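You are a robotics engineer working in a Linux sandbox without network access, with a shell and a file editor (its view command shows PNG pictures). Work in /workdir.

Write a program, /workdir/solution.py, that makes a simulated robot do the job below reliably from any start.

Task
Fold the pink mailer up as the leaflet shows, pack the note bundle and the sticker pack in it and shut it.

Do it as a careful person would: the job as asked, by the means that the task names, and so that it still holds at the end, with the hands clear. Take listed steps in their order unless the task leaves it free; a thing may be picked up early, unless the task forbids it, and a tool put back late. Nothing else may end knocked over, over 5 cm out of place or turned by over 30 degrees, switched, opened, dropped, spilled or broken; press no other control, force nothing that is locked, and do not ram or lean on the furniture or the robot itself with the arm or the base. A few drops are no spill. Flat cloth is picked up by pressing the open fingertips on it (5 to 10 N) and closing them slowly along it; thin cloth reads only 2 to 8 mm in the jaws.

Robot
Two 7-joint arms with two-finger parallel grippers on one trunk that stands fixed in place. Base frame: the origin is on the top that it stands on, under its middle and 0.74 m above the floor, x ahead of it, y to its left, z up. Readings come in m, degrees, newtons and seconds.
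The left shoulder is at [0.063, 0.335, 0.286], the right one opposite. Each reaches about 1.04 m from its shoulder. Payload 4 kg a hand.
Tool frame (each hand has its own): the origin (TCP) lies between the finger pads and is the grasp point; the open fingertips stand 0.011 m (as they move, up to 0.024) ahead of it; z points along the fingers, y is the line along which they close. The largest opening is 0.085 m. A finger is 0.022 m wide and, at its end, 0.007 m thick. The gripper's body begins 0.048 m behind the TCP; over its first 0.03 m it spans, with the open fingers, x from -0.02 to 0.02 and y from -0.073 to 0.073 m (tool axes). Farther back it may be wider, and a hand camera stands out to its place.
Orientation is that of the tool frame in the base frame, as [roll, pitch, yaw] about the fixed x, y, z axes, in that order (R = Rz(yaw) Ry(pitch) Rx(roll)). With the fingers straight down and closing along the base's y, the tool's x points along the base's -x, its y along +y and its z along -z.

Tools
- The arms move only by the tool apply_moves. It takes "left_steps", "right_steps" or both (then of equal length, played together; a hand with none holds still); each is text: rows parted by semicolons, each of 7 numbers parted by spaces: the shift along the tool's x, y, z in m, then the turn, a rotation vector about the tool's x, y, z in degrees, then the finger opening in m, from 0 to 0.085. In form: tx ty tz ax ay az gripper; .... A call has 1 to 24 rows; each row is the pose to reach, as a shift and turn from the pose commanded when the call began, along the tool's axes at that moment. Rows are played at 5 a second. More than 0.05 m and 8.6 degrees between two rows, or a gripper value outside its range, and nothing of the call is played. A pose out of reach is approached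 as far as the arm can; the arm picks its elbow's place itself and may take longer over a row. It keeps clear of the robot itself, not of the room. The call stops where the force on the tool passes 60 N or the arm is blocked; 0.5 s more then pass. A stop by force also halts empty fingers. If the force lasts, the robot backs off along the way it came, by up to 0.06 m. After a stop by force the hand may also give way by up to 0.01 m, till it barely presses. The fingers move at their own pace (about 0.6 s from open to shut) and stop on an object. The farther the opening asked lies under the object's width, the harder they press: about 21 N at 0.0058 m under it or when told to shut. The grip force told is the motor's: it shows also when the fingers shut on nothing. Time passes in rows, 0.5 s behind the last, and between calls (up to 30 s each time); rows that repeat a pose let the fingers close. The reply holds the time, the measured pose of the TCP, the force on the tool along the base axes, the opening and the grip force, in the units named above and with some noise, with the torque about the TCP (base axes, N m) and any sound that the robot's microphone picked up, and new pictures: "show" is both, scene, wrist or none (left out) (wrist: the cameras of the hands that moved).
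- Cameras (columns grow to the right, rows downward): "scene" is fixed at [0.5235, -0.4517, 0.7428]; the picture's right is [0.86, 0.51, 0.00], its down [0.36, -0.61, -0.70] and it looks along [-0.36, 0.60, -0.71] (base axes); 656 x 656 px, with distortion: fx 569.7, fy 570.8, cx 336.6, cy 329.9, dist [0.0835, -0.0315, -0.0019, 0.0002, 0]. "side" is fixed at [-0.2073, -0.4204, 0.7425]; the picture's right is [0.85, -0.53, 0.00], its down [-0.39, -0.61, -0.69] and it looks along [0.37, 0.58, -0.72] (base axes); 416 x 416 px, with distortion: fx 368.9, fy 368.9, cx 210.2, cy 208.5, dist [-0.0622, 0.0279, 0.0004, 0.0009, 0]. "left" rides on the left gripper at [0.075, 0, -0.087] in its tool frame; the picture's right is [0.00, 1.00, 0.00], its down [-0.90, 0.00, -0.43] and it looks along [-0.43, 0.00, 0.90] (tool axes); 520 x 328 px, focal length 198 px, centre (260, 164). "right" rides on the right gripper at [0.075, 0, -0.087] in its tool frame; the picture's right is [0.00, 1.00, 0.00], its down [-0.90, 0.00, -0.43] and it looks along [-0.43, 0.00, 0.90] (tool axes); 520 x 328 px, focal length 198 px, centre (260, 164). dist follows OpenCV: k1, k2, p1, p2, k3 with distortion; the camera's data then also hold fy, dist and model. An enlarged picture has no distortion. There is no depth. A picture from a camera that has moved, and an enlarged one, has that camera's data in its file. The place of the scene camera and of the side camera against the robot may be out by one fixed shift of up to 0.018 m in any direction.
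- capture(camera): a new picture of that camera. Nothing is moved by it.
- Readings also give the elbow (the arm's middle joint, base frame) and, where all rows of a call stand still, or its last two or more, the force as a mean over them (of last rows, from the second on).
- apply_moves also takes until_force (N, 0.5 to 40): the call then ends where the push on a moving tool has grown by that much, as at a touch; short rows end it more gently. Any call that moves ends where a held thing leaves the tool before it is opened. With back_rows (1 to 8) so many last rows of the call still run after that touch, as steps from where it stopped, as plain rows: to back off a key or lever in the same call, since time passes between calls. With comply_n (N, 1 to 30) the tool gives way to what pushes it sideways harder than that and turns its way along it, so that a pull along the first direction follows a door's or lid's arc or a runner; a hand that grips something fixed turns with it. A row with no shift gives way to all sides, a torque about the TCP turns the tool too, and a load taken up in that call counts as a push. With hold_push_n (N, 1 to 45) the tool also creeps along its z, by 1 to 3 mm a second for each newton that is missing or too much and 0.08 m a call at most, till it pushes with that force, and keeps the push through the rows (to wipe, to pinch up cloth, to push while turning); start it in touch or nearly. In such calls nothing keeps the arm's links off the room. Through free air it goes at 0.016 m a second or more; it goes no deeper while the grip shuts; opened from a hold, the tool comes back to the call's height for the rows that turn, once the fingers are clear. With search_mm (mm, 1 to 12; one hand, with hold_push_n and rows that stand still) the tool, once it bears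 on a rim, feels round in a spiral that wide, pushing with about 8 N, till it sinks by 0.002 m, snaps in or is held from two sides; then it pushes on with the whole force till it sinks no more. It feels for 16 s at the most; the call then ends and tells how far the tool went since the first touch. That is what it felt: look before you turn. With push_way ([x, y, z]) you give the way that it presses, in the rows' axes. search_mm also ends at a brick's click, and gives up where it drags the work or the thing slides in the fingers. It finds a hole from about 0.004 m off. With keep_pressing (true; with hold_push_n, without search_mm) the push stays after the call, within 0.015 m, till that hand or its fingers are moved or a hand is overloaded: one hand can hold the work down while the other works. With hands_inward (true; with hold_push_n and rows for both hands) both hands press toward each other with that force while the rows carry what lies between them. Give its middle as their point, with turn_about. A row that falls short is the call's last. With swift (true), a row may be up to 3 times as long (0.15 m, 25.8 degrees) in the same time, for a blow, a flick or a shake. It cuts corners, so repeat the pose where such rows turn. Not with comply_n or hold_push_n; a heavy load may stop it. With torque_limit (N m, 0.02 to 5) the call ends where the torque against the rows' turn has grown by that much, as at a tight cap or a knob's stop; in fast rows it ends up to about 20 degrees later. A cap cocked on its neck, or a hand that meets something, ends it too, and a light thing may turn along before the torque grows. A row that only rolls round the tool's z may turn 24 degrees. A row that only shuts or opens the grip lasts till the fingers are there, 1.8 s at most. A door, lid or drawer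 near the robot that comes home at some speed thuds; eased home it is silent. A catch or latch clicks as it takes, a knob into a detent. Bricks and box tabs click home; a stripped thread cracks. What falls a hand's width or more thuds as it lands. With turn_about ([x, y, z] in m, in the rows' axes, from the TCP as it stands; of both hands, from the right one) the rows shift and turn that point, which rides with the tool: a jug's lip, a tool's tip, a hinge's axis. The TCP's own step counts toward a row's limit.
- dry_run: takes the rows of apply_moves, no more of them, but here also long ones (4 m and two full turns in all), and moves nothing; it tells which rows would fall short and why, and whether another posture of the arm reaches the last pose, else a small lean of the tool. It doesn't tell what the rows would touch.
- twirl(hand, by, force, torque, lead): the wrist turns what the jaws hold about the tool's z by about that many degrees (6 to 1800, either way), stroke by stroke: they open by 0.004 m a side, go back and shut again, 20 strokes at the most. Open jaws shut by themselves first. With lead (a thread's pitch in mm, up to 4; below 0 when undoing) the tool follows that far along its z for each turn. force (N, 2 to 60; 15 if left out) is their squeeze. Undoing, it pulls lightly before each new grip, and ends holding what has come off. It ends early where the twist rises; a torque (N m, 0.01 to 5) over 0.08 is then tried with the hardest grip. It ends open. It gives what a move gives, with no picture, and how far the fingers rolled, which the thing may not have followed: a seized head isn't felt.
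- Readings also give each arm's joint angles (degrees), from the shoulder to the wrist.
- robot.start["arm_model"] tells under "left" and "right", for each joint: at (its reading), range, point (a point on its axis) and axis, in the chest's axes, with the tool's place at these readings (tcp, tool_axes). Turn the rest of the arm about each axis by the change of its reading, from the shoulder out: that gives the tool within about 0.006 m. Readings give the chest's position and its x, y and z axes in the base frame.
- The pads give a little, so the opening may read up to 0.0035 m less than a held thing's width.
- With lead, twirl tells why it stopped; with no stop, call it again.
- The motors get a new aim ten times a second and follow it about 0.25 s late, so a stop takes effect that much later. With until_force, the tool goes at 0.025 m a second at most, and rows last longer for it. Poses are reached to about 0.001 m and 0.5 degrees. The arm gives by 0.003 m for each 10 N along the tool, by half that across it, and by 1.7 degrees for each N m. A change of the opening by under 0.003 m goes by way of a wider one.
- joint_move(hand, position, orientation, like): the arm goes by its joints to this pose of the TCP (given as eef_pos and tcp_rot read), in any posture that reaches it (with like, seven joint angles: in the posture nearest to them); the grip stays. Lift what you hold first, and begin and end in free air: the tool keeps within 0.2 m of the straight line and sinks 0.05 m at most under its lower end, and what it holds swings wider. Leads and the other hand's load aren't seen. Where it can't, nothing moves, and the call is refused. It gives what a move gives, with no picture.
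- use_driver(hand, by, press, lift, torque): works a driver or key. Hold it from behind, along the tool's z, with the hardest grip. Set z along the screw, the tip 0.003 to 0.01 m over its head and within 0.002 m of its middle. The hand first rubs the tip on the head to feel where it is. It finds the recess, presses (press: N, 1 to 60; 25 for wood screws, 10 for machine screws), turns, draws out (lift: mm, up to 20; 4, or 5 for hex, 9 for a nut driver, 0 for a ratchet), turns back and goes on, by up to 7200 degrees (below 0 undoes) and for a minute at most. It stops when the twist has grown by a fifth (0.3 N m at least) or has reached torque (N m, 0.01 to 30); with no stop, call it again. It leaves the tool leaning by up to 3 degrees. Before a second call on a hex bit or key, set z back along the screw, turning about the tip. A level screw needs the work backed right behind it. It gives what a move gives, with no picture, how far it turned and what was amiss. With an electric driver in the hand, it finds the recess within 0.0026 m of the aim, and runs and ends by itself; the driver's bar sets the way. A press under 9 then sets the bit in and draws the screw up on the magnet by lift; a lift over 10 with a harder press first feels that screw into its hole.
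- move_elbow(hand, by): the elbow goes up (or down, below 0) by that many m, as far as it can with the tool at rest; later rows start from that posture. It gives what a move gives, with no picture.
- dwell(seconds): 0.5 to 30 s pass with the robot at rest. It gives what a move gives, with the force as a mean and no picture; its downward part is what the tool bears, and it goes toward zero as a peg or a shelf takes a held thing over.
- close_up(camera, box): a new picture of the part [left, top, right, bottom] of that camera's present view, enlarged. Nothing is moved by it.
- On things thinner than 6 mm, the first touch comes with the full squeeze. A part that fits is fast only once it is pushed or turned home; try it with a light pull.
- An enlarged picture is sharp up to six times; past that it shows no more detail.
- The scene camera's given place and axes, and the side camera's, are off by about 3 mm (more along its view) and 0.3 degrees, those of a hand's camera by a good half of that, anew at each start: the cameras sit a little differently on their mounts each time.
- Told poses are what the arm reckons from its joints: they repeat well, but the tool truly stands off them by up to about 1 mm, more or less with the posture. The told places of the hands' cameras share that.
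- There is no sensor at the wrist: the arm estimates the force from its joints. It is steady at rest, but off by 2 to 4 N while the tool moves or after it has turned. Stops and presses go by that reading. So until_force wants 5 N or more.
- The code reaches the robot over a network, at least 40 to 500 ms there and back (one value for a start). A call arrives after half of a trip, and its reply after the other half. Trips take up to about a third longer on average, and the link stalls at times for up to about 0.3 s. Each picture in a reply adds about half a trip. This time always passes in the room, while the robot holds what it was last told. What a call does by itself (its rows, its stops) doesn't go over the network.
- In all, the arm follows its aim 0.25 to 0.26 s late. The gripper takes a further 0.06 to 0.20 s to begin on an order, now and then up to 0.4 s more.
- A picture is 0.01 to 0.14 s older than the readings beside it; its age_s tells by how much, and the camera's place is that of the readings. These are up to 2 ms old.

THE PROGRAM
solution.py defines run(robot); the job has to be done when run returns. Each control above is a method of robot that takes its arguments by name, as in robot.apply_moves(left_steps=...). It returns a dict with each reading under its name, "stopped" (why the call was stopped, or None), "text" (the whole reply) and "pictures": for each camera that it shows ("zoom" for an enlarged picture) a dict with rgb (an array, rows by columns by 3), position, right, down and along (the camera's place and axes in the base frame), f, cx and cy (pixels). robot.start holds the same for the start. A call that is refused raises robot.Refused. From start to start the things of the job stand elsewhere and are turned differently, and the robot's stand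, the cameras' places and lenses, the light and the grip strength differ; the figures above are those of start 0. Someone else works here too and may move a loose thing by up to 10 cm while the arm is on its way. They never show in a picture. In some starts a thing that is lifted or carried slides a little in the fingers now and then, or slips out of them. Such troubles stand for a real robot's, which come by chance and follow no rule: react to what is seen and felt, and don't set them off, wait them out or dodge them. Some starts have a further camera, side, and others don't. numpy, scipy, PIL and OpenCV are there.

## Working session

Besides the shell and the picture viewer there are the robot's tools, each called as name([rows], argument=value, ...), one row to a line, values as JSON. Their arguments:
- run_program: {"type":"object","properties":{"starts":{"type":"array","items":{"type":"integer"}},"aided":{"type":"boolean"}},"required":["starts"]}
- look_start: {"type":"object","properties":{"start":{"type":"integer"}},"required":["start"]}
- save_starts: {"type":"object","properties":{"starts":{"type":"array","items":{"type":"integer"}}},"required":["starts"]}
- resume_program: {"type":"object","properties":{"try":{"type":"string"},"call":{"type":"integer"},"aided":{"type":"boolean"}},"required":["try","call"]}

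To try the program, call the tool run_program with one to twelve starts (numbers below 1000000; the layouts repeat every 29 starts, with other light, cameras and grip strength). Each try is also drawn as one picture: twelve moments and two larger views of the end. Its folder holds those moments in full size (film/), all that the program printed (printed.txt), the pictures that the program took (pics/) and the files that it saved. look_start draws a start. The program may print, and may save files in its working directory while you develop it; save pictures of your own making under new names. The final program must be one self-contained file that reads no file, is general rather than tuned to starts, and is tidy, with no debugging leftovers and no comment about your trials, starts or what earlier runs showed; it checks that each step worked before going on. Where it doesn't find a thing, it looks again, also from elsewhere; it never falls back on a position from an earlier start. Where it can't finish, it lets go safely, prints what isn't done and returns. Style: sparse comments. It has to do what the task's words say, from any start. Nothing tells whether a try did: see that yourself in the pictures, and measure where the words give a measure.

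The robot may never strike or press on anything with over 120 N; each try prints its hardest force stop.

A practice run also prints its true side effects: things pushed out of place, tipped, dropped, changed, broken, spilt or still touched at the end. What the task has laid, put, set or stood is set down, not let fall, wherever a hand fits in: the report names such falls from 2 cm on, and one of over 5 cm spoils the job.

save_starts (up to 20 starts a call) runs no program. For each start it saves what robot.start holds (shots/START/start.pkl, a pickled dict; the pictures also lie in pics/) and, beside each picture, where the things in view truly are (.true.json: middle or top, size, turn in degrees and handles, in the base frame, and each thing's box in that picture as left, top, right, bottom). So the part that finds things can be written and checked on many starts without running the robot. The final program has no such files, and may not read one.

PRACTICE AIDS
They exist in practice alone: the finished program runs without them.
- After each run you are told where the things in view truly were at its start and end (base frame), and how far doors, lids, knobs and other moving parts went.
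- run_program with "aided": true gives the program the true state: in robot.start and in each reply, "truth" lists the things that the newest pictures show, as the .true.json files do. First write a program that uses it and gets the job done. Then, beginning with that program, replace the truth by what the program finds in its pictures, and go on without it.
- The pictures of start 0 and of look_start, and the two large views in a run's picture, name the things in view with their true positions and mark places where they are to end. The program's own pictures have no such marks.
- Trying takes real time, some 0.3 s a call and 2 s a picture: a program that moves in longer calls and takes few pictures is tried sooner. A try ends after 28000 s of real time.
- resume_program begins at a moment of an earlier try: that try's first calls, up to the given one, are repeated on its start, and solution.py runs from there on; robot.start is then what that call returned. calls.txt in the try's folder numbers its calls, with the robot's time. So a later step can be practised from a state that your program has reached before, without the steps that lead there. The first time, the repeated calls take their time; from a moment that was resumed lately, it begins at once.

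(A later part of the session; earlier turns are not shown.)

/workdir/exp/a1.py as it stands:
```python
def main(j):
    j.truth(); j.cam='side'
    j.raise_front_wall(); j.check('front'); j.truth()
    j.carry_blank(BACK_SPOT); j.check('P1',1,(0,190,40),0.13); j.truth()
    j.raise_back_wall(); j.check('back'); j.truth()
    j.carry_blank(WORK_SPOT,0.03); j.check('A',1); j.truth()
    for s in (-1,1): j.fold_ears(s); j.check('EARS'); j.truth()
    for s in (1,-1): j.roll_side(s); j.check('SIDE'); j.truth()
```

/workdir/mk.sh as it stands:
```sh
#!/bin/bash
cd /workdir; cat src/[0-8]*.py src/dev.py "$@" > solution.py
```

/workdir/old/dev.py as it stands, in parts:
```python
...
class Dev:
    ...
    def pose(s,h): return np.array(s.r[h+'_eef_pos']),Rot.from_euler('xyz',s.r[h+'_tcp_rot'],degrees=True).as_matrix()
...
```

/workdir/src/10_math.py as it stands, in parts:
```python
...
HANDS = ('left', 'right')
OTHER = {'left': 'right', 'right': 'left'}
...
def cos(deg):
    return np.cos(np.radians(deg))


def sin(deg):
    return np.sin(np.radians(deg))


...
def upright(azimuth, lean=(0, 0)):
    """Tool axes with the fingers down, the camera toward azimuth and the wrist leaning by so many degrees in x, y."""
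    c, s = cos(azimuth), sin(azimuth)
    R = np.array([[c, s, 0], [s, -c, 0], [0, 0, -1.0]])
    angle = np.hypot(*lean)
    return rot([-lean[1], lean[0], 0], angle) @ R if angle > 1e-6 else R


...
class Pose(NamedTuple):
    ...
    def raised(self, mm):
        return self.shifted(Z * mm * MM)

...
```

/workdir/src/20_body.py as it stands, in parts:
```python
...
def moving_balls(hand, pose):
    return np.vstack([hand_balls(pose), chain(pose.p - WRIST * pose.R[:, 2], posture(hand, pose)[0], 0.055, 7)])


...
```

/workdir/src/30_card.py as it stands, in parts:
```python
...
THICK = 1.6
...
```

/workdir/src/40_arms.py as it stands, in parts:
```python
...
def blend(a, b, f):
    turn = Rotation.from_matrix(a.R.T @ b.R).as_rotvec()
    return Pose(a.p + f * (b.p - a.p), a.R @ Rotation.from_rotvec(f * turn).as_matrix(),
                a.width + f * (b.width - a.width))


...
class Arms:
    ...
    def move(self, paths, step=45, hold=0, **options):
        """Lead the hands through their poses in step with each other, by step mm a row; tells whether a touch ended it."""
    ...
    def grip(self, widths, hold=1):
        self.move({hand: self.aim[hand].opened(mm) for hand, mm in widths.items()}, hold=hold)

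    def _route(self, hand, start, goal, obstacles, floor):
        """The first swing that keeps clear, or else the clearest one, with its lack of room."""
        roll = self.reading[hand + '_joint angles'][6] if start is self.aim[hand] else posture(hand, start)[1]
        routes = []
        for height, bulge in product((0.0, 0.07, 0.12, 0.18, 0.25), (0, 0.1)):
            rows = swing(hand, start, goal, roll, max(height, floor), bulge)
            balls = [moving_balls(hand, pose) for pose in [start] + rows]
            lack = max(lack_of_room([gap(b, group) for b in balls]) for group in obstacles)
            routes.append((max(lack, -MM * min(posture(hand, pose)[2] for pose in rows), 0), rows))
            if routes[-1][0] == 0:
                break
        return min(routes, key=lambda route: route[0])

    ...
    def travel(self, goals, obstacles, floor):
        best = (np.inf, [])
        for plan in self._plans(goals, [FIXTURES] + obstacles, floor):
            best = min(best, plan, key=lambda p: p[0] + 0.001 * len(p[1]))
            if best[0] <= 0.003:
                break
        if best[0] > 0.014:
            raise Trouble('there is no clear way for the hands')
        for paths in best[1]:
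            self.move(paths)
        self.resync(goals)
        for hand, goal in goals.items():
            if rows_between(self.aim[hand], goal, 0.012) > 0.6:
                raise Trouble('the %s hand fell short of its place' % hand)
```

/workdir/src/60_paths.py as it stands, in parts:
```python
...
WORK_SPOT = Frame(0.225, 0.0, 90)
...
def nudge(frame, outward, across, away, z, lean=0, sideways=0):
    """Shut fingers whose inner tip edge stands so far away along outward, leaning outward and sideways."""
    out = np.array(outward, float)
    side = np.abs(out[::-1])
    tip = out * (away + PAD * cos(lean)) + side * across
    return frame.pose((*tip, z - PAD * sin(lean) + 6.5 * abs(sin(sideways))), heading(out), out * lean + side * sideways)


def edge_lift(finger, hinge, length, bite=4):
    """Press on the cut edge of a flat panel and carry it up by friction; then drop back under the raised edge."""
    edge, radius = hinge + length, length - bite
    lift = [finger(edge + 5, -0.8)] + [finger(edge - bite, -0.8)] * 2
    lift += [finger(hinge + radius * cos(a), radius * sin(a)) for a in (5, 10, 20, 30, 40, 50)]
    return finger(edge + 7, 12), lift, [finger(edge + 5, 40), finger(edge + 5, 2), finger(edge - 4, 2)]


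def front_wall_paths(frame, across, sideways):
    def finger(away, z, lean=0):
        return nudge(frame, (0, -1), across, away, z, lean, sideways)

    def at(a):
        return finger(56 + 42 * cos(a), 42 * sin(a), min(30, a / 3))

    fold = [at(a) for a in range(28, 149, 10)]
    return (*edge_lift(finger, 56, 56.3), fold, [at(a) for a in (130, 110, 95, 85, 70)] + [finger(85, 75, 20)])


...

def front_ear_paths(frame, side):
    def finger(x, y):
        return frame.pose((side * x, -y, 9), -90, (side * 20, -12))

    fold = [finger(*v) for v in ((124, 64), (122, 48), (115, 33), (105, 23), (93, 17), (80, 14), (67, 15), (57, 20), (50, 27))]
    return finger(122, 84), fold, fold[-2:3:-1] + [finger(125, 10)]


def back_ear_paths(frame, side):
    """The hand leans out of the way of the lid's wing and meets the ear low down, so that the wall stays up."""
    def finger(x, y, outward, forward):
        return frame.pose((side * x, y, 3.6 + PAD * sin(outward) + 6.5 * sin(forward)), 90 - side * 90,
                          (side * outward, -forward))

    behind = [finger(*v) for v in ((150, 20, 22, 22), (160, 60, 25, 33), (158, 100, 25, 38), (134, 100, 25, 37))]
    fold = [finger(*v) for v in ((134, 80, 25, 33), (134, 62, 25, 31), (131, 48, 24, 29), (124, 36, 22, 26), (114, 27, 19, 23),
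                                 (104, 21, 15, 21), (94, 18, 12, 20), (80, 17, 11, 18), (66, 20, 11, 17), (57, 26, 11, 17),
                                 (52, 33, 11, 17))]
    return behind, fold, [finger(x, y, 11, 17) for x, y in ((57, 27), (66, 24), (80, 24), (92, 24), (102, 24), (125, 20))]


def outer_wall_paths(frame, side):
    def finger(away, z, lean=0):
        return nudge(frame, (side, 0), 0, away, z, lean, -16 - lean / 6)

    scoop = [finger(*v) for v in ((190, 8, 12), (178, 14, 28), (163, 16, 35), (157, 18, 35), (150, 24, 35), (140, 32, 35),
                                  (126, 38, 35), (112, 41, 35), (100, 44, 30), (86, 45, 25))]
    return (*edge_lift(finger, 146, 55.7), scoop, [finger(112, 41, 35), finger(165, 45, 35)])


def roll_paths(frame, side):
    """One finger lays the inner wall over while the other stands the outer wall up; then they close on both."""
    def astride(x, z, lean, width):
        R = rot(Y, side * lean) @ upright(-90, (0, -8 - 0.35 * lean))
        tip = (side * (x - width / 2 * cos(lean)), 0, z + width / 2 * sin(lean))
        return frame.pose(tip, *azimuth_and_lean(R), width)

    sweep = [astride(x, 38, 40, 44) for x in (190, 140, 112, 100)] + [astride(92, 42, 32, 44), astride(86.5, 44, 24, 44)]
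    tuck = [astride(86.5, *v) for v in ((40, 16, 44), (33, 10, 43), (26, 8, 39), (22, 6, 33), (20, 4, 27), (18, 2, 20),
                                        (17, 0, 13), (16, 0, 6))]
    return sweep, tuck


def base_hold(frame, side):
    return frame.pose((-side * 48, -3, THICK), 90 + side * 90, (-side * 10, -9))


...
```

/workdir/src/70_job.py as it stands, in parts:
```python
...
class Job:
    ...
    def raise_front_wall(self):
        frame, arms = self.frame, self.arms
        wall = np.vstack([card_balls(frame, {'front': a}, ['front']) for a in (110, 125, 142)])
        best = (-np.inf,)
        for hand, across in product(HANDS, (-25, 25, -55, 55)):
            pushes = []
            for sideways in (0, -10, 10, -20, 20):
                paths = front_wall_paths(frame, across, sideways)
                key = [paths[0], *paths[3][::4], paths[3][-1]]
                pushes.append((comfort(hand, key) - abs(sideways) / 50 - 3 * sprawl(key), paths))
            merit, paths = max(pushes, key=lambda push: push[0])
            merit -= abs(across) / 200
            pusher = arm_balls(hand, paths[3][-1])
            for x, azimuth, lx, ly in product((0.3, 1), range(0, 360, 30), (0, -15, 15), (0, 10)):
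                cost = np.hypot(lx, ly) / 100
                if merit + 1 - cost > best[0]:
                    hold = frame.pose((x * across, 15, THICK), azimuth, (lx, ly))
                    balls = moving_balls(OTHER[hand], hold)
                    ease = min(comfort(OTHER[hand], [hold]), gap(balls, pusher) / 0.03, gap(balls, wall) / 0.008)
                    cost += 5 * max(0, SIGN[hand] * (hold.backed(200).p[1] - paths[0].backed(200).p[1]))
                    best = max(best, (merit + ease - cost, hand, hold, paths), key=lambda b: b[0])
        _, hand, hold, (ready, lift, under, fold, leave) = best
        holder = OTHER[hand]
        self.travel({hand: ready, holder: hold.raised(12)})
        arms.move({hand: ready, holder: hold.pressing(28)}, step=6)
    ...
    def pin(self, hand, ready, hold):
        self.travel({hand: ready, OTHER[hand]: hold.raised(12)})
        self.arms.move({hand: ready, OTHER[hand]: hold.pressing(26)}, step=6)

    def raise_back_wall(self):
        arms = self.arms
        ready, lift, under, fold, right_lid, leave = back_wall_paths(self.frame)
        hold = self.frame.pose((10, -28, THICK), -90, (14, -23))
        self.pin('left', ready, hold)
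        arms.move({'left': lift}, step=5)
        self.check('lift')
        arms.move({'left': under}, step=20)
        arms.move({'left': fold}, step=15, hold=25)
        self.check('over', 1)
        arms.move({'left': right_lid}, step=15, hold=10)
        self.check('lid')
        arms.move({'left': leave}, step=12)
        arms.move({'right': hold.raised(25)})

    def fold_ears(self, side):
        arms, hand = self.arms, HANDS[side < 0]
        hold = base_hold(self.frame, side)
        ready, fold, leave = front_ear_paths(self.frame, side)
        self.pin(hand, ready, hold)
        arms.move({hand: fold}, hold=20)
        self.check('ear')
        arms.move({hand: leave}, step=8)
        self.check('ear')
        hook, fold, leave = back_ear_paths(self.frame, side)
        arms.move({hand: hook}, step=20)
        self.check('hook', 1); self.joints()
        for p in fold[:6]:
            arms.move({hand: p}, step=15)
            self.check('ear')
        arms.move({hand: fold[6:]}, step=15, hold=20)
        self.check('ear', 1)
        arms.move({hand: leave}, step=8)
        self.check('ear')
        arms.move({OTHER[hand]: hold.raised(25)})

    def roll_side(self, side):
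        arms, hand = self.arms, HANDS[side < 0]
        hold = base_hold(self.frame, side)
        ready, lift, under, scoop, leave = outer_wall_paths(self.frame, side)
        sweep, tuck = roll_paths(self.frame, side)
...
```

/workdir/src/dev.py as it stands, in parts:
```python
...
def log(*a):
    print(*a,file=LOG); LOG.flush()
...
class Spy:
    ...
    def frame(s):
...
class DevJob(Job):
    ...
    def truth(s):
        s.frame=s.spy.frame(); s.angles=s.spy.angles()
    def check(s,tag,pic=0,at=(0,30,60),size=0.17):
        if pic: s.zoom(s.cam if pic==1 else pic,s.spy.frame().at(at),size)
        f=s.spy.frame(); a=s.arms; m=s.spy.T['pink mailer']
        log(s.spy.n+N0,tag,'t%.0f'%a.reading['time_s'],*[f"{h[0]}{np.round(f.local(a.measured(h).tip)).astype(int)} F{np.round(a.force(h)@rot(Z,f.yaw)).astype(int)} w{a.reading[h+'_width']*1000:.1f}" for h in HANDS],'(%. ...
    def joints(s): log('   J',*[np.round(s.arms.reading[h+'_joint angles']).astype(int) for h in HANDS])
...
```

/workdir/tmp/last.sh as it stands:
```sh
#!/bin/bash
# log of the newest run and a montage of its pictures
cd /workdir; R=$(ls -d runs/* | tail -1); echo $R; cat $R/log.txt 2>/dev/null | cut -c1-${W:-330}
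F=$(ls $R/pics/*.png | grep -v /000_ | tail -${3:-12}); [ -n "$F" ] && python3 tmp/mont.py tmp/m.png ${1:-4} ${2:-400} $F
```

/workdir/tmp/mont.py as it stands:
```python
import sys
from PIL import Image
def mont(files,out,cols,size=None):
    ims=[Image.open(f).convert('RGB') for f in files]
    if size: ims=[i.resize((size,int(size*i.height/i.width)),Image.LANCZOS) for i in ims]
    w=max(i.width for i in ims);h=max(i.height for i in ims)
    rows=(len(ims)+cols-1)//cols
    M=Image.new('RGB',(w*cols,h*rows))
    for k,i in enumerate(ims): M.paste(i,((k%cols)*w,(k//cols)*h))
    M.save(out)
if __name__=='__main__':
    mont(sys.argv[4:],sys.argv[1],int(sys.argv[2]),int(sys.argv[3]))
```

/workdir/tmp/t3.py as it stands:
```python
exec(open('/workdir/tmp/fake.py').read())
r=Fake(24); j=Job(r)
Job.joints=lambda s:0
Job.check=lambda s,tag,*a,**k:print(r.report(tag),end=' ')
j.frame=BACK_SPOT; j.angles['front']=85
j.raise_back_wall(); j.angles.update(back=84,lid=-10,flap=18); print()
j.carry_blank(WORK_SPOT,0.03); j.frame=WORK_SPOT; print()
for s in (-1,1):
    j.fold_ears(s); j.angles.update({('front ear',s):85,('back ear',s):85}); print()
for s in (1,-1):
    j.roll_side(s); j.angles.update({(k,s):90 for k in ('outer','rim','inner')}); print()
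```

```bash
cd /workdir
python3 - <<'E'
s=open('src/60_paths.py').read()
a=s.index('    fold = [at(a) for a in range(28, 149, 10)]'); b=s.index('def front_ear_paths')
s=s[:a]+'''    fold = [at(a) for a in range(28, 149, 10)] + [finger(12.6, 19.7, 30)]
    return (*edge_lift(finger, 56, 56.3), fold, [at(a) for a in (145, 130, 115, 105, 97, 90, 80, 70)] + [finger(85, 75, 20)])


def back_wall_paths(frame):
    def finger(away, z, lean=0):
        return nudge(frame, (0, 1), 0, away, z, lean, 8)

    def at(a):
        return finger(57 + 42 * cos(a), 42 * sin(a), 35)

    scoop = [finger(262, 12, 10), finger(256, 28, 22)]
    scoop += [finger(away, z, 35) for away, z in ((240, 55), (205, 95), (165, 118), (127, 120), (96, 96), (73, 54))]
    return (*edge_lift(finger, 222.4, 50), scoop + [at(a) for a in (90, 100, 110, 120, 130, 140)],
            [finger(17, 21, 27), finger(11, 14.5, 19)],
            [finger(17, 21, 27)] + [at(a) for a in (138, 125, 110, 95, 80)] + [finger(130, 45, 35), finger(170, 60, 35)])


'''+s[b:]
s=s.replace("(80, 14), (67, 15), (57, 20), (50, 27))]","(80, 14), (67, 15), (58, 19))]")
s=s.replace("""(66, 20, 11, 17), (57, 26, 11, 17),
                                 (52, 33, 11, 17))]""","""(66, 20, 11, 17), (58, 25, 11, 15))]""")
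s=s.replace("[finger(x, y, 11, 17) for x, y in ((57, 27), (66, 24), (80, 24), (92, 24), (102, 24), (125, 20))]","[finger(x, 25, 11, 15) for x in (80, 102)] + [finger(125, 20, 11, 15)]")
a=s.index('def outer_wall_paths'); b=s.index('def roll_paths')
s=s[:a]+'''def squaring_paths(frame, side):
    """Push the front wall, and the back wall by way of the lid's wing, a little past upright."""
    front = [nudge(frame, (0, -1), side * 45, away, 45, 20, side * 12) for away in (85, 53)]
    back = [frame.pose((side * 112, y, 112), 90 - side * 90, (side * 5, -12)) for y in (135, 72)]
    return front, back


def side_wall_paths(frame, side):
    """Crease the inner wall while the outer one is still stiff, then carry both up."""
    def finger(away, z, lean=0):
        return nudge(frame, (side, 0), 0, away, z, lean, -16)

    def at(a):
        return finger(85.7 + 71 * cos(a), 71 * sin(a), 5)

    crease = [finger(147.6 + 36 * cos(a), 36 * sin(a), 5) for a in range(30, 91, 10)]
    return (*edge_lift(finger, 146, 55.7), crease, [at(a) for a in range(40, 121, 10)],
            [at(a) for a in (105, 90, 75)] + [finger(150, 70, 5)])


'''+s[b:]
s=s.replace("""    sweep = [astride(x, 38, 40, 44) for x in (190, 140, 112, 100)] + [astride(92, 42, 32, 44), astride(86.5, 44, 24, 44)]""","""    sweep = [astride(x, z, 40, 44) for x, z in ((190, 45), (150, 48), (120, 46), (100, 42))]
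    sweep += [astride(90, 41, 32, 44), astride(86.5, 41, 24, 44)]""")
open('src/60_paths.py','w').write(s)

s=open('src/70_job.py').read()
s=s.replace("for a in (110, 125, 142)])","for a in (110, 125, 142, 160)])").replace("frame.pose((x * across, 15, THICK)","frame.pose((x * across, 24, THICK)")
a=s.index('    def raise_back_wall')
s=s[:a]+'''    def raise_back_wall(self):
        arms = self.arms
        ready, lift, under, fold, press, leave = back_wall_paths(self.frame)
        hold = self.frame.pose((0, -22, THICK), -75, (10, -7))
        self.pin('left', ready, hold)
        arms.move({'left': lift}, step=5)
        self.check('lift')
        arms.move({'left': under}, step=20)
        arms.move({'left': fold}, step=15)
        self.check('fold')
        arms.move({'right': [hold.raised(75), self.frame.pose((30, -200, 150), -75, (10, -7))]}, step=30)
        self.check('off', 1)
        arms.move({'left': press}, step=4, hold=20)
        self.check('over', 1)
        arms.move({'left': leave[:-2]}, step=5)
        arms.move({'left': leave[-2:]}, step=20)

    def fold_ears(self, side):
        arms, hand = self.arms, HANDS[side < 0]
        hold = base_hold(self.frame, side)
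        ready, fold, leave = front_ear_paths(self.frame, side)
        self.pin(hand, ready, hold)
        arms.move({hand: fold}, hold=15)
        self.check('ear')
        arms.move({hand: leave}, step=8)
        self.check('ear')
        behind, fold, leave = back_ear_paths(self.frame, side)
        arms.move({hand: behind}, step=25)
        arms.move({hand: fold}, step=15, hold=15)
        self.check('ear')
        arms.move({hand: leave}, step=8)
        self.check('ear')
        arms.move({OTHER[hand]: hold.raised(25)})

    def square_walls(self, side):
        arms, hand = self.arms, HANDS[side < 0]
        hold = base_hold(self.frame, side)
        for ready, push in squaring_paths(self.frame, side):
            self.pin(hand, ready, hold)
            arms.move({hand: push}, step=8, hold=3)
            self.check('push', 1)
            arms.move({hand: ready}, step=5)
            arms.move({OTHER[hand]: hold.raised(12)})
            self.check('squared')

    def roll_side(self, side):
        arms, hand = self.arms, HANDS[side < 0]
        hold = base_hold(self.frame, side)
        ready, lift, under, crease, carry, leave = side_wall_paths(self.frame, side)
        sweep, tuck = roll_paths(self.frame, side)
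        at = (side * 90, 0, 40), 0.1
        self.pin(hand, ready, hold)
        arms.move({hand: lift}, step=5)
        self.check('lift')
        arms.move({hand: under}, step=20)
        arms.move({hand: crease})
        self.check('crease')
        for k in range(0, 9, 3):
            arms.move({hand: carry[k:k + 3]}, step=12)
            self.check('carry')
        arms.move({hand: carry[-1]}, hold=10)
        arms.move({hand: leave}, step=12)
        arms.move({hand: sweep[0]})
        self.check('free', 1, *at)
        for k, p in enumerate(sweep[1:] + tuck):
            arms.move({hand: p}, step=10)
            self.check('roll', k % 2, *at)
        arms.grip({hand: 0}, hold=4)
        self.check('squeeze')
        arms.grip({hand: 24})
        self.check('open')
        arms.move({hand: arms.aim[hand].raised(65), OTHER[hand]: hold.raised(25)})
        self.check('done', 1, *at)
'''
open('src/70_job.py','w').write(s)
s=open('tmp/t3.py').read()
s=s.replace("for s in (1,-1):\n    j.roll","j.square_walls(1); print()\nfor s in (1,):\n    j.roll").replace("back=84,lid=-10","back=78,lid=-25")
open('tmp/t3.py','w').write(s)
s=open('exp/a1.py').read()
s=s.replace("    for s in (1,-1): j.roll","    j.square_walls(1); j.truth()\n    for s in (1,-1): j.roll")
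open('exp/a1.py','w').write(s)
s=open('tmp/last.sh').read()
s=s.replace("| cut -c1","| sed -E 's/ w0.0//g; s/ z1 t0//; s/\\[ +/[/g; s/  +/ /g' | cut -c1")
open('tmp/last.sh','w').write(s)
s=open('src/dev.py').read()
s=s.replace("for n,t in s.spy.now.items() if abs","for n,t in sorted(s.spy.now.items()) if abs")
open('src/dev.py','w').write(s)
E
python3 tmp/t3.py | cut -c1-600; python3 tmp/t2.py 2>&1 | cut -c1-150 | head -12; ./mk.sh exp/a1.py
```

```text
lift t14 m5 j116 f80 h133 s37 | fold t23 m3 j84 f114 h30 s54 | off t26 m7 j129 f79 h28 s0 | over t32 m3 j47 f127 h194 s0 | 
grip t49 m3 j131 f60 h198 s72 | carried t53 m15 j126 f74 h164 s0 | 
ear t67 m5 j100 f108 h37 s5 | ear t70 m2 j52 f146 h41 s0 | ear t81 m3 j85 f61 h32 s0 | ear t84 m5 j83 f99 h39 s0 | 
ear t95 m5 j118 f108 h37 s5 | ear t98 m2 j52 f146 h41 s0 | ear t109 m3 j85 f61 h32 s0 | ear t112 m5 j83 f99 h39 s0 | 
push t120 m5 j100 f108 h47 s23 | squared t123 m8 j95 f108 h50 s23 | push t132 m2 j140 f61 h41 s10 | squared t136 m2 j133 f61 h124 s0 | 
lift t144 m5 j129 f69 h45 s0 | crease t148 m6 j104 f109 h122 s0 | carry t150 m10 j105 f135 h102 s0 | carry t152 m14 j111 f143 h74 s0 | carry t153 m18 j114 f125 h39 s0 | free t162 m0 j114 f106 h39 s0 | roll t164 m7 j62 f117 h124 s0 | roll t166 m7 j61 f138 h96 s0 | roll t167 m8 j61 f152 h78 s0 | roll t168 m8 j56 f149 h58 s0 | roll t169 m8 j42 f148 h44 s0 | roll t170 m10 j22 f146 h34 s0 | roll t171 m13 j8 f135 h23 s0 | roll t172 m13 j12 f131 h21 s0 | roll t173 m12 j18 f128 h20 s0 | roll t174 m13 j25 f126 h21 s0 | roll t175 m13 j31 f124 h22 s0 | roll t176 m14 j37 f122 h24 s0 | roll t176 m13 j36 f1
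0 fw t24 m9 j76 f19 h25 s12 | c1 t35 m12 j87 f32 h71 s0 | bw t68 m3 j129 f79 h28 s54 | c2 t85 m11 j131 f60 h164 s73 | 1.0s
1 fw t26 m13 j37 f26 h30 s104 | c1 t37 m12 j131 f41 h89 s1 | bw t76 m3 j129 f79 h28 s54 | c2 t92 m11 j131 f60 h164 s73 | 1.0s
2 fw t33 m10 j115 f28 h21 s41 | c1 t51 m12 j136 f33 h97 s0 | 0.9s
4 fw t26 m10 j133 f28 h32 s22 | c1 t47 m12 j131 f52 h33 s1 | 0.6s
5 fw t26 m9 j79 f32 h23 s62 | c1 t41 m12 j87 f45 h64 s0 | 0.7s
6 fw t27 m18 j132 f57 h32 s51 | c1 t45 m12 j141 f45 h87 s38 | 0.7s
7 fw t24 m7 j60 f47 h21 s14 | c1 t35 m12 j87 f45 h52 s0 | 0.5s
9 fw t26 m4 j12 f33 h33 s69 | c1 t38 m12 j87 f34 h33 s0 | 0.7s
10 fw t26 m8 j53 f61 h30 s62 | c1 t45 m12 j139 f45 h22 s42 | 0.7s
12 fw t26 m12 j76 f18 h25 s38 | c1 t40 m12 j133 f24 h93 s0 | 0.7s
14 fw t24 m9 j49 f20 h30 s35 | c1 t47 m9 j131 f47 h102 s0 | 0.9s
15 fw t26 m8 j112 f20 h32 s0 | c1 t44 m11 j133 f26 h101 s0 | 0.7s
```

run_program(starts=[24], aided=true)

```text
start 24: the program ran to its end; ended at 135 s after 49 calls; force stops 1, the hardest at 60 N; side effects: wj mailer is still touched; picture: runs/022_start24/film.png
truly, at the start (base frame, m): pink mailer middle [0.201, -0.034, 0.001], turned 87.0 degrees; note bundle middle [0.236, -0.314, 0.009], turned 73.0 degrees; pink mailer inside top [0.197, -0.034, 0.002], turned 87.0 degrees; sticker pack middle [0.2, 0.343, 0.009], turned -81.0 degrees; pink mailer right front ear middle [0.289, 0.07, 0.001], turned to -0.0 degrees (shut 90.0, open 0.0); pink mailer front wall middle [0.285, -0.038, 0.001], turned to 0.0 degrees (shut 90.0, open 0.0); pink mailer right inner wall middle [0.21, 0.141, 0.001], turned to 0.0 degrees (shut 90.0, open 0.0); pink mailer right wall top middle [0.208, 0.111, 0.001], turned to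 0.0 degrees (shut 90.0, open 0.0); pink mailer right outer wall middle [0.207, 0.08, 0.001], turned to -0.0 degrees (shut 90.0, open 0.0); pink mailer left front ear middle [0.279, -0.146, 0.001], turned to -0.0 degrees (shut 90.0, open 0.0); pink mailer left inner wall middle [0.193, -0.21, 0.001], turned to 0.0 degrees (shut 90.0, open 0.0); pink mailer left wall top middle [0.194, -0.179, 0.001], turned to 0.0 degrees (shut 90.0, open 0.0); pink mailer left outer wall middle [0.196, -0.149, 0.001], turned to -0.0 degrees (shut 90.0, open 0.0); pink mailer right back ear middle [0.124, 0.078, 0.001], turned to 0.0 degrees (shut 90.0, open 0.0); pink mailer back wall middle [0.117, -0.03, 0.001], turned to -0.0 degrees (shut 90.0, open 0.0)
truly, at the end (base frame, m): pink mailer middle [0.214, -0.014, 0.001], turned 119.0 degrees; note bundle middle [0.236, -0.314, 0.009], turned 73.0 degrees; pink mailer inside top [0.211, -0.016, 0.002], turned 119.0 degrees; sticker pack middle [0.235, 0.359, 0.009], turned -27.0 degrees; pink mailer right front ear middle [0.206, 0.103, 0.028], turned to 21.1 degrees (shut 90.0, open 0.0); pink mailer left back ear middle [0.222, -0.11, 0.033], turned to 78.4 degrees (shut 90.0, open 0.0); pink mailer left front ear middle [0.285, -0.076, 0.029], turned to 79.3 degrees (shut 90.0, open 0.0); pink mailer back wall middle [0.159, -0.044, 0.029], turned to 76.4 degrees (shut 90.0, open 0.0); pink mailer front wall middle [0.264, 0.013, 0.029], turned to 88.1 degrees (shut 90.0, open 0.0); pink mailer left outer wall middle [0.269, -0.114, 0.001], turned to 0.0 degrees (shut 90.0, open 0.0); pink mailer right outer wall middle [0.16, 0.087, 0.001], turned to 0.1 degrees (shut 90.0, open 0.0); pink mailer left wall top middle [0.284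, -0.141, 0.001], turned to 0.3 degrees (shut 90.0, open 0.0); pink mailer right wall top middle [0.145, 0.114, 0.001], turned to 0.0 degrees (shut 90.0, open 0.0); pink mailer right inner wall middle [0.131, 0.141, 0.001], turned to -0.0 degrees (shut 90.0, open 0.0); pink mailer lid middle [0.125, -0.062, 0.101], turned to -22.5 degrees (shut 90.0, open 0.0); pink mailer left inner wall middle [0.298, -0.168, 0.001], turned to -0.1 degrees (shut 90.0, open 0.0)
truly, parts that move: pink mailer right front ear turns from 90 (shut) to 0 (open) degrees: -0 at the start, -33.9 to 21.1 on the way, 21.1 at the end; pink mailer front wall turns from 90 (shut) to 0 (open) degrees: 0 at the start, 0 to 151.5 on the way, 88.1 at the end; pink mailer right inner wall turns from 90 (shut) to 0 (open) degrees: 0 at the start, 0 to 0 on the way, -0 at the end; pink mailer right wall top turns from 90 (shut) to 0 (open) degrees: 0 at the start, 0 to 0 on the way, 0 at the end; pink mailer right outer wall turns from 90 (shut) to 0 (open) degrees: -0 at the start, -0 to 0.2 on the way, 0.1 at the end; pink mailer left front ear turns from 90 (shut) to 0 (open) degrees: -0 at the start, -33.9 to 140.3 on the way, 79.3 at the end; pink mailer left inner wall turns from 90 (shut) to 0 (open) degrees: 0 at the start, -0.1 to 0 on the way, -0.1 at the end; pink mailer left wall top turns from 90 (shut) to 0 (open) degrees: 0 at the start, 0 to 0.3 on the way, 0.3 at the end
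```

```bash
cd /workdir && W=230 tmp/last.sh 5 380 20
```

```text
runs/022_start24
 J [96 36 20 121 -5 22 49] [44 35 0 119 0 26 -46]
3 lift t12 l[-7 23 2] F[5 0 22] r[-25 -105 43] F[-2 -9 4] (201 -34 87.2) front=49
6 over t22 l[-8 23 2] F[5 0 23] r[-24 -28 17] F[-3 -10 8] (201 -35 87.2) front=152 fe-=-34 fe+=-34
8 front t26 l[-7 24 25] F[-2 -1 -2] r[-24 -95 71] F[-2 0 0] (201 -35 87.2) front=87 fe-=-15 fe+=-15
 J [76 30 23 115 -19 39 53] [14 -3 11 118 1 65 -63]
11 grip t31 l[30 -56 26] F[-1 -1 -1] w2.0 r[-278 -142 240] F[-2 1 2] (201 -35 87.0) front=90 fe-=-15 fe+=-15
12 carried t35 l[30 -56 26] F[1 0 -1] w2.0 r[206 -326 240] F[0 -3 2] (215 49 -15.1) front=90 fe-=-15 fe+=-15
15 P1 t38 l[29 -56 72] F[1 1 -2] w24.8 r[205 -326 240] F[0 -2 1] (215 49 -15.1) front=88 fe-=-15 fe+=-15
 J [43 41 58 139 -55 39 -15] [54 35 -4 123 -27 21 -123]
19 lift t53 l[1 269 38] F[-2 10 8] r[0 -22 3] F[-1 -6 23] (215 49 -15.2) front=87 fe-=-15 fe+=-15 flap=47
22 fold t62 l[0 35 23] F[1 2 5] r[0 -21 3] F[0 -7 22] (215 49 -15.3) back=138 front=87 fe-=-15 lid=-53 fe+=-15 flap=16
24 off t65 l[0 36 21] F[-1 -1 2] r[31 -198 151] F[-1 0 -1] (214 47 -15.2) back=139 front=87 be-=-2 lid=-24 be+=-2 fe+=-15 flap=15
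27 over t72 l[1 38 14] F[0 2 8] r[36 -182 150] F[0 -1 0] (210 33 -16.7) back=151 front=87 be-=-24 lid=-22 be+=-24 fe+=-15 flap=15
29 back t78 l[-12 208 55] F[0 -2 -1] r[46 -167 150] F[0 0 0] (204 22 -19.4) back=83 front=87 be-=-9 fe-=-15 lid=-22 be+=-9 fe+=-15 flap=15
 J [63 31 -7 112 6 38 126] [24 -3 22 118 1 65 -63]
33 grip t91 l[30 -56 26] F[1 -1 -1] w2.0 r[232 -281 239] F[1 -1 1] (204 21 -19.2) back=82 front=90 be-=-9 fe-=-15 lid=-22 be+=-9 fe+=-15
34 carried t95 l[30 -56 26] F[-2 -1 -1] w2.0 r[-319 -105 239] F[-2 0 2] (226 -1 90.0) back=80 front=90 be-=-9 fe-=-15 lid=-22 be+=-9 fe+=-15
37 A t98 l[30 -56 71] F[0 0 -1] w24.8 r[-320 -106 239] F[-2 -1 2] (225 0 90.0) back=80 front=88 be-=-9 fe-=-15 lid=-22 be+=-9 fe+=-15
 J [84 43 55 132 -72 50 -64] [12 38 -6 129 -46 27 27]
40 ear t110 l[47 -2 3] F[2 2 25] r[-58 -19 9] F[-2 0 1] (225 0 90.0) back=80 front=84 be-=-9 fe-=140 be+=-9 fe+=-15
41 ear t113 l[47 -2 3] F[2 2 25] r[-125 -10 9] F[1 0 -1] (225 0 90.0) back=80 front=79 be-=-9 fe-=79 be+=-9 fe+=-15
44 ear t124 l[47 -2 3] F[2 3 25] r[-58 25 7] F[0 0 0] (226 -0 89.8) back=80 front=80 be-=143 fe-=122 be+=-9 fe+=-15
45 ear t127 l[47 -2 3] F[2 2 25] r[-125 21 8] F[-1 0 -1] (226 -0 90.0) back=78 front=78 be-=82 fe-=79 be+=-9 fe+=-15
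46 EARS t128 l[48 -2 26] F[-2 0 -1] r[-125 19 8] F[-1 0 -1] (225 0 90.0) back=78 front=78 be-=82 fe-=79 be+=-9 fe+=-15
 J [42 42 35 130 -68 49 49] [58 33 18 131 -56 28 -81]
 >> 49 ['stops so far: 1, the hardest at 60 N', 'stopped in row 7 (right hand): the force on the tool passed its limit at 60 N (the readings are from after the stop); the commanded pose is now the measured one']
Traceback (most recent call last):
 File "solution.py", line 744, in run
 try: main(DevJob(robot))
 ~~~~^^^^^^^^^^^^^^^
 File "solution.py", line 752, in main
 for s in (-1,1): j.fold_ears(s); j.check('EARS'); j.truth()
 ~~~~~~~~~~~^^^
 File "solution.py", line 639, in fold_ears
 arms.move({hand: fold}, hold=15)
 ~~~~~~~~~^^^^^^^^^^^^^^^^^^^^^^^
 File "solution.py", line 370, in move
 raise Trouble('a move was stopped: %s' % stop)
<run_path>.Trouble: a move was stopped: stopped in row 7 (right hand): the force on the tool passed its limit at 60 N (the readings are from after the stop); the commanded pose is now the measured one
```

```bash
cd /workdir && ls runs/022_start24/film; python3 tmp/mont.py tmp/m.png 2 800 runs/022_start24/film/1[01]*; tail -5 runs/022_start24/calls.txt; ls old; grep -n "def " old/*.py | head -60
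```

```text
00_0s.png
01_12s.png
02_25s.png
03_37s.png
04_53s.png
05_65s.png
06_71s.png
07_84s.png
08_95s.png
09_110s.png
10_124s.png
11_135s.png
45 127.0 s apply_moves
46 127.9 s apply_moves
47 131.6 s apply_moves
48 133.1 s apply_moves
49 135.2 s apply_moves
base.py
dev.py
e1.py
e2.py
e3.py
e4.py
e5.py
old/base.py:12:def unit(v):
old/base.py:17:def rot(axis, deg):
old/base.py:24:def tip_ahead(width):
old/base.py:29:def axes(z, y):
old/base.py:35:def camera_pose(place, along, right):
old/base.py:48:def shoulder(hand):
old/base.py:52:def wrap(deg):
old/base.py:56:def postures(hand, p, R, swivels=SWIVELS):
old/base.py:76:    def turn(v0, v1, about):
old/base.py:88:def slack(q):
old/dev.py:5:def log(*a):
old/dev.py:8:    def __init__(s,robot):
old/dev.py:12:    def note(s,r):
old/dev.py:17:    def pose(s,h): return np.array(s.r[h+'_eef_pos']),Rot.from_euler('xyz',s.r[h+'_tcp_rot'],degrees=True).as_matrix()
old/dev.py:18:    def F(s,h): return np.array(s.r[h+'_wrist_force'])
old/dev.py:19:    def jm(s,h,p,R,g=None,like=None,sw=10,br=1):
old/dev.py:25:    def go(s,left=None,right=None,v=0.04,w=8,sync=(),hold=0,**kw):
old/dev.py:55:    def tip(s,h):
old/dev.py:57:    def frame(s):
old/dev.py:59:    def st(s,tag,hands=HANDS):
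old/dev.py:63:    def shot(s,cam,at=None,size=0.15):
old/dev.py:73:def at_tip(tip,R,g=0.0): return (np.array(tip)-R[:,2]*tip_ahead(g),R,g)
old/e1.py:1:def run(robot):
old/e2.py:1:def run(robot):
old/e2.py:17:    def arc(a,r): return at_tip(W(x,-56-11-r*np.cos(np.radians(a)),r*np.sin(np.radians(a))),RR)
old/e2.py:23:    def arc2(a,r,t): return at_tip(W(x,-56-r*np.cos(np.radians(a))-11*np.cos(np.radians(t)),r*np.sin(np.radians(a))-11*np.sin(np.radians(t))),rot(ex,t)@RR)
old/e3.py:1:def run(robot):
old/e3.py:12:    def arc2(a,r,t): return at_tip(W(x,-56-r*np.cos(np.radians(a))-11*np.cos(np.radians(t)),max(2,r*np.sin(np.radians(a))-11*np.sin(np.radians(t)))),rot(ex,t)@RR)
old/e4.py:1:def run(robot):
old/e5.py:1:def run(robot):
old/e5.py:15:    def arc(a,r): return at_tip(W(x,-56-11-r*np.cos(np.radians(a)),r*np.sin(np.radians(a))),RR)
old/e5.py:17:    def arc2(a,r,t): return at_tip(W(x,-56-r*np.cos(np.radians(a))-11*np.cos(np.radians(t)),max(2,r*np.sin(np.radians(a))-11*np.sin(np.radians(t)))),rot(ex,t)@RR)
old/e5.py:29:    def ear(a,r=38):
old/e5.py:38:    def mv(dx,a): return (c+dx+rot(Z,a)@(p-c),rot(Z,a)@R)
```

View /workdir/tmp/m.png

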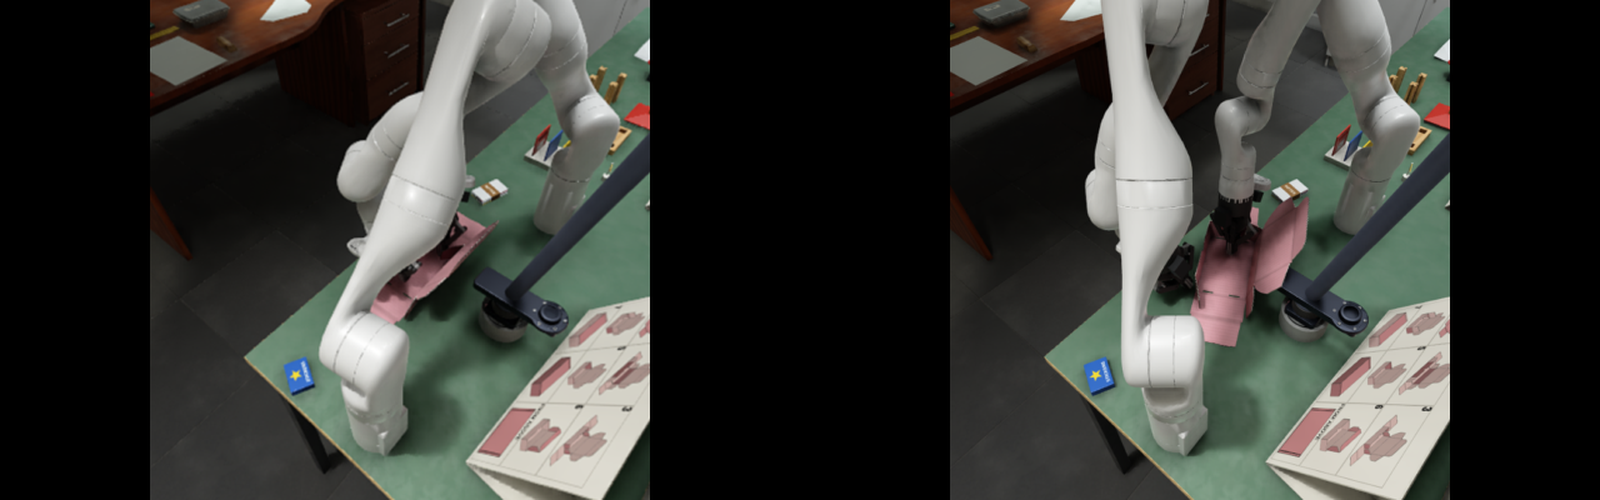

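```bash
cd /workdir && cat > exp/a4.py <<'E'
N0=48
def main(j):
    j.cam='side'; j.spy.capture(camera='scene'); j.spy.capture(camera='side'); j.truth()
    arms=j.arms
    j.check('start',1,(110,-50,30),0.09); j.joints()
    ready, fold, leave = front_ear_paths(WORK_SPOT, 1)
    way=[arms.aim['left']]+fold[:7]
    for k,(a,b) in enumerate(zip(way,way[1:])):
        for f in (1/2,1):
            arms.move({'left':blend(a,b,f)}); j.check('h%d'%k,f==1,(110,-50,30),0.09); j.joints(); log(arms.reading['left_elbow'],arms.reading['right_elbow'])
E
./mk.sh exp/a4.py
```

```text
(no output)
```

resume_program(try="022_start24", call=48, aided=true)

```text
start 24: the program ran to its end; ended at 147 s after 20 calls; force stops 1, the hardest at 60 N; side effects: wj mailer is still touched; wj mailer front is still touched; picture: runs/023_start24/film.png
truly, at the start (base frame, m): pink mailer middle [0.201, -0.034, 0.001], turned 87.0 degrees; note bundle middle [0.236, -0.314, 0.009], turned 73.0 degrees; pink mailer inside top [0.197, -0.034, 0.002], turned 87.0 degrees; sticker pack middle [0.2, 0.343, 0.009], turned -81.0 degrees; pink mailer right front ear middle [0.289, 0.07, 0.001], turned to -0.0 degrees (shut 90.0, open 0.0); pink mailer front wall middle [0.285, -0.038, 0.001], turned to 0.0 degrees (shut 90.0, open 0.0); pink mailer right inner wall middle [0.21, 0.141, 0.001], turned to 0.0 degrees (shut 90.0, open 0.0); pink mailer right wall top middle [0.208, 0.111, 0.001], turned to 0.0 degrees (shut 90.0, open 0.0); pink mailer right outer wall middle [0.207, 0.08, 0.001], turned to -0.0 degrees (shut 90.0, open 0.0); pink mailer left front ear middle [0.279, -0.146, 0.001], turned to -0.0 degrees (shut 90.0, open 0.0); pink mailer left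 inner wall middle [0.193, -0.21, 0.001], turned to 0.0 degrees (shut 90.0, open 0.0); pink mailer left wall top middle [0.194, -0.179, 0.001], turned to 0.0 degrees (shut 90.0, open 0.0); pink mailer left outer wall middle [0.196, -0.149, 0.001], turned to -0.0 degrees (shut 90.0, open 0.0); pink mailer right back ear middle [0.124, 0.078, 0.001], turned to 0.0 degrees (shut 90.0, open 0.0); pink mailer back wall middle [0.117, -0.03, 0.001], turned to -0.0 degrees (shut 90.0, open 0.0)
truly, at the end (base frame, m): pink mailer middle [0.216, -0.012, 0.001], turned 117.0 degrees; note bundle middle [0.236, -0.314, 0.009], turned 73.0 degrees; pink mailer inside top [0.212, -0.014, 0.002], turned 117.0 degrees; sticker pack middle [0.235, 0.359, 0.009], turned -27.0 degrees; pink mailer right front ear middle [0.209, 0.104, 0.028], turned to 22.6 degrees (shut 90.0, open 0.0); pink mailer left back ear middle [0.222, -0.108, 0.033], turned to 78.4 degrees (shut 90.0, open 0.0); pink mailer left front ear middle [0.285, -0.075, 0.029], turned to 79.3 degrees (shut 90.0, open 0.0); pink mailer back wall middle [0.16, -0.041, 0.029], turned to 77.0 degrees (shut 90.0, open 0.0); pink mailer left outer wall middle [0.269, -0.114, 0.001], turned to 0.1 degrees (shut 90.0, open 0.0); pink mailer front wall middle [0.266, 0.014, 0.029], turned to 88.6 degrees (shut 90.0, open 0.0); pink mailer right outer wall middle [0.163, 0.09, 0.001], turned to 0.6 degrees (shut 90.0, open 0.0); pink mailer right wall top middle [0.149, 0.117, 0.002], turned to 0.1 degrees (shut 90.0, open 0.0); pink mailer left wall top middle [0.283, -0.141, 0.001], turned to 0.4 degrees (shut 90.0, open 0.0); pink mailer right inner wall middle [0.135, 0.144, 0.002], turned to 0.0 degrees (shut 90.0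, open 0.0); pink mailer lid middle [0.127, -0.058, 0.101], turned to -22.2 degrees (shut 90.0, open 0.0); pink mailer left inner wall middle [0.297, -0.168, 0.001], turned to -0.0 degrees (shut 90.0, open 0.0)
truly, parts that move: pink mailer right front ear turns from 90 (shut) to 0 (open) degrees: -0 at the start, -33.9 to 48.2 on the way, 22.6 at the end; pink mailer front wall turns from 90 (shut) to 0 (open) degrees: 0 at the start, 0 to 151.5 on the way, 88.6 at the end; pink mailer right inner wall turns from 90 (shut) to 0 (open) degrees: 0 at the start, 0 to 0 on the way, 0 at the end; pink mailer right wall top turns from 90 (shut) to 0 (open) degrees: 0 at the start, 0 to 0.1 on the way, 0.1 at the end; pink mailer right outer wall turns from 90 (shut) to 0 (open) degrees: -0 at the start, -0 to 0.6 on the way, 0.6 at the end; pink mailer left front ear turns from 90 (shut) to 0 (open) degrees: -0 at the start, -33.9 to 140.3 on the way, 79.3 at the end; pink mailer left inner wall turns from 90 (shut) to 0 (open) degrees: 0 at the start, 0 to 0 on the way, -0 at the end; pink mailer left wall top turns from 90 (shut) to 0 (open) degrees: 0 at the start, 0 to 0.4 on the way, 0.4 at the end
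```

```bash
cd /workdir && W=200 tmp/last.sh 4 380 8
```

```text
runs/023_start24
52 start t133 l[87 -90 10] F[-2 2 1] r[-70 10 8] F[-7 7 42] (231 24 97.4) back=78 front=92 be-=78 fe-=80 fe+=-15
 J [42 41 35 130 -67 49 49] [58 33 15 134 -61 22 -78]
53 h0 t135 l[90 -80 10] F[-1 0 0] r[-70 10 8] F[-7 6 42] (231 24 97.4) back=78 front=92 be-=78 fe-=80 fe+=-15
 J [42 41 35 132 -68 48 50] [58 33 14 134 -61 22 -78]
[0.2711, 0.151, 0.603] [0.187, -0.1369, 0.637]
55 h0 t136 l[92 -70 8] F[-3 -1 1] r[-70 10 8] F[-7 7 42] (231 24 97.4) back=78 front=92 be-=78 fe-=80 fe+=-11
 J [42 40 34 134 -70 46 52] [58 33 14 134 -61 22 -78]
[0.2671, 0.1511, 0.6049] [0.187, -0.1369, 0.637]
56 h1 t137 l[92 -65 8] F[-2 -5 -1] r[-70 10 8] F[-7 7 42] (231 24 97.6) back=78 front=92 be-=78 fe-=80 fe+=21
 J [43 40 34 135 -71 46 53] [58 33 14 133 -61 22 -78]
[0.264, 0.1509, 0.6069] [0.187, -0.1369, 0.637]
58 h1 t138 l[91 -64 9] F[-2 -4 -1] r[-69 10 8] F[-7 7 42] (228 23 99.7) back=78 front=92 be-=78 fe-=80 fe+=33
 J [43 39 33 136 -73 45 54] [58 33 15 133 -61 22 -78]
[0.261, 0.1521, 0.6091] [0.1869, -0.136, 0.6369]
59 h2 t140 l[90 -62 8] F[3 -5 -2] r[-68 9 8] F[-8 6 42] (226 21 101.7) back=78 front=92 be-=78 fe-=80 fe+=48
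 J [44 39 33 137 -73 44 54] [58 33 15 133 -61 22 -78]
[0.258, 0.1501, 0.611] [0.1869, -0.136, 0.6369]
61 h2 t140 l[89 -63 8] F[6 -7 1] r[-66 8 8] F[-9 7 42] (222 18 104.6) back=78 front=92 be-=78 fe-=81 fe+=47
 J [44 39 32 138 -75 43 54] [58 33 15 134 -61 22 -78]
[0.2541, 0.149, 0.6131] [0.1869, -0.136, 0.6369]
62 h3 t142 l[89 -63 8] F[15 -7 4] r[-64 8 8] F[-10 7 41] (220 15 106.7) back=78 front=92 be-=78 fe-=81 fe+=46
 J [45 38 32 139 -75 43 54] [58 33 15 134 -61 22 -77]
[0.2511, 0.148, 0.6139] [0.1879, -0.137, 0.6369]
64 h3 t143 l[89 -63 8] F[22 -8 5] r[-63 7 8] F[-12 8 41] (217 12 109.2) back=78 front=92 be-=78 fe-=81 fe+=44
 J [46 38 32 140 -76 42 54] [58 33 15 134 -61 22 -77]
[0.2468, 0.1461, 0.6151] [0.1879, -0.137, 0.6369]
65 h4 t144 l[89 -63 8] F[27 -9 7] r[-61 6 7] F[-15 7 41] (216 8 111.2) back=78 front=92 be-=78 fe-=82 fe+=42
 J [48 38 32 140 -76 42 53] [57 33 14 134 -62 22 -77]
[0.242, 0.1401, 0.614] [0.19, -0.138, 0.6371]
67 h4 t145 l[88 -63 8] F[32 -7 8] r[-59 6 7] F[-19 8 41] (215 3 113.1) back=78 front=92 be-=78 fe-=84 fe+=40
 J [49 38 32 140 -76 42 52] [57 33 14 134 -62 22 -77]
[0.2381, 0.138, 0.6152] [0.191, -0.1391, 0.6369]
 >> 20 ['stops so far: 1, the hardest at 60 N', 'stopped in row 1 (right hand): the force on the tool passed its limit at 60 N (the readings are from after the stop); the commanded pose is now the mea
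Traceback (most recent call last):
 File "solution.py", line 744, in run
 try: main(DevJob(robot))
 ~~~~^^^^^^^^^^^^^^^
 File "solution.py", line 755, in main
 arms.move({'left':blend(a,b,f)}); j.check('h%d'%k,f==1,(110,-50,30),0.09); j.joints(); log(arms.reading['left_elbow'],arms.reading['right_elbow'])
 ~~~~~~~~~^^^^^^^^^^^^^^^^^^^^^^^
 File "solution.py", line 370, in move
 raise Trouble('a move was stopped: %s' % stop)
<run_path>.Trouble: a move was stopped: stopped in row 1 (right hand): the force on the tool passed its limit at 60 N (the readings are from after the stop); the commanded pose is now the measured one
```

```bash
cd /workdir
python3 - <<'E'
s=open('src/40_arms.py').read()
s=s.replace("""            balls = [moving_balls(hand, pose) for pose in [start] + rows]
""","""            balls = [moving_balls(hand, pose) for pose in [start] + rows]
            balls = [b for ends in zip(balls, balls[1:]) for b in np.linspace(*ends, 4, endpoint=False)] + balls[-1:]
""")
s=s.replace("if best[0] > 0.014:","if best[0] > 0.008:")
open('src/40_arms.py','w').write(s)
s=open('src/60_paths.py').read()
s=s.replace(" + [finger(12.6, 19.7, 30)]","")
s=s.replace("[finger(17, 21, 27), finger(11, 14.5, 19)],","[finger(21, 21, 28)],").replace("[finger(17, 21, 27)] + [at(a) for a in (138,","[at(a) for a in (138,")
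s=s.replace("return finger(122, 84), fold","return finger(122, 92), fold")
open('src/60_paths.py','w').write(s)
E
time python3 tmp/t3.py | cut -c1-200;  ./mk.sh exp/a1.py
```

```text
lift t14 m5 j116 f80 h133 s37 | fold t23 m3 j84 f114 h30 s54 | off t26 m7 j129 f79 h28 s0 | over t31 m4 j22 f144 h223 s0 | 
grip t47 m3 j131 f60 h198 s72 | carried t51 m15 j126 f74 h164 s0 | 
ear t65 m5 j100 f108 h37 s13 | ear t68 m2 j52 f147 h41 s0 | ear t79 m3 j85 f61 h32 s0 | ear t82 m5 j83 f99 h39 s0 | 
ear t93 m5 j118 f108 h37 s13 | ear t96 m2 j52 f147 h41 s0 | ear t107 m3 j85 f61 h32 s0 | ear t110 m5 j83 f99 h39 s0 | 
push t118 m5 j100 f108 h47 s23 | squared t120 m8 j95 f108 h50 s23 | push t129 m2 j140 f61 h41 s10 | squared t133 m2 j133 f61 h124 s0 | 
lift t141 m5 j139 f61 h143 s0 | crease t145 m6 j104 f109 h122 s0 | carry t147 m10 j105 f135 h102 s0 | carry t149 m14 j111 f143 h74 s0 | carry t151 m18 j114 f125 h39 s0 | free t160 m0 j114 f106 h39 s0 
real	0m1.362s
user	0m1.413s
sys	0m0.076s
```

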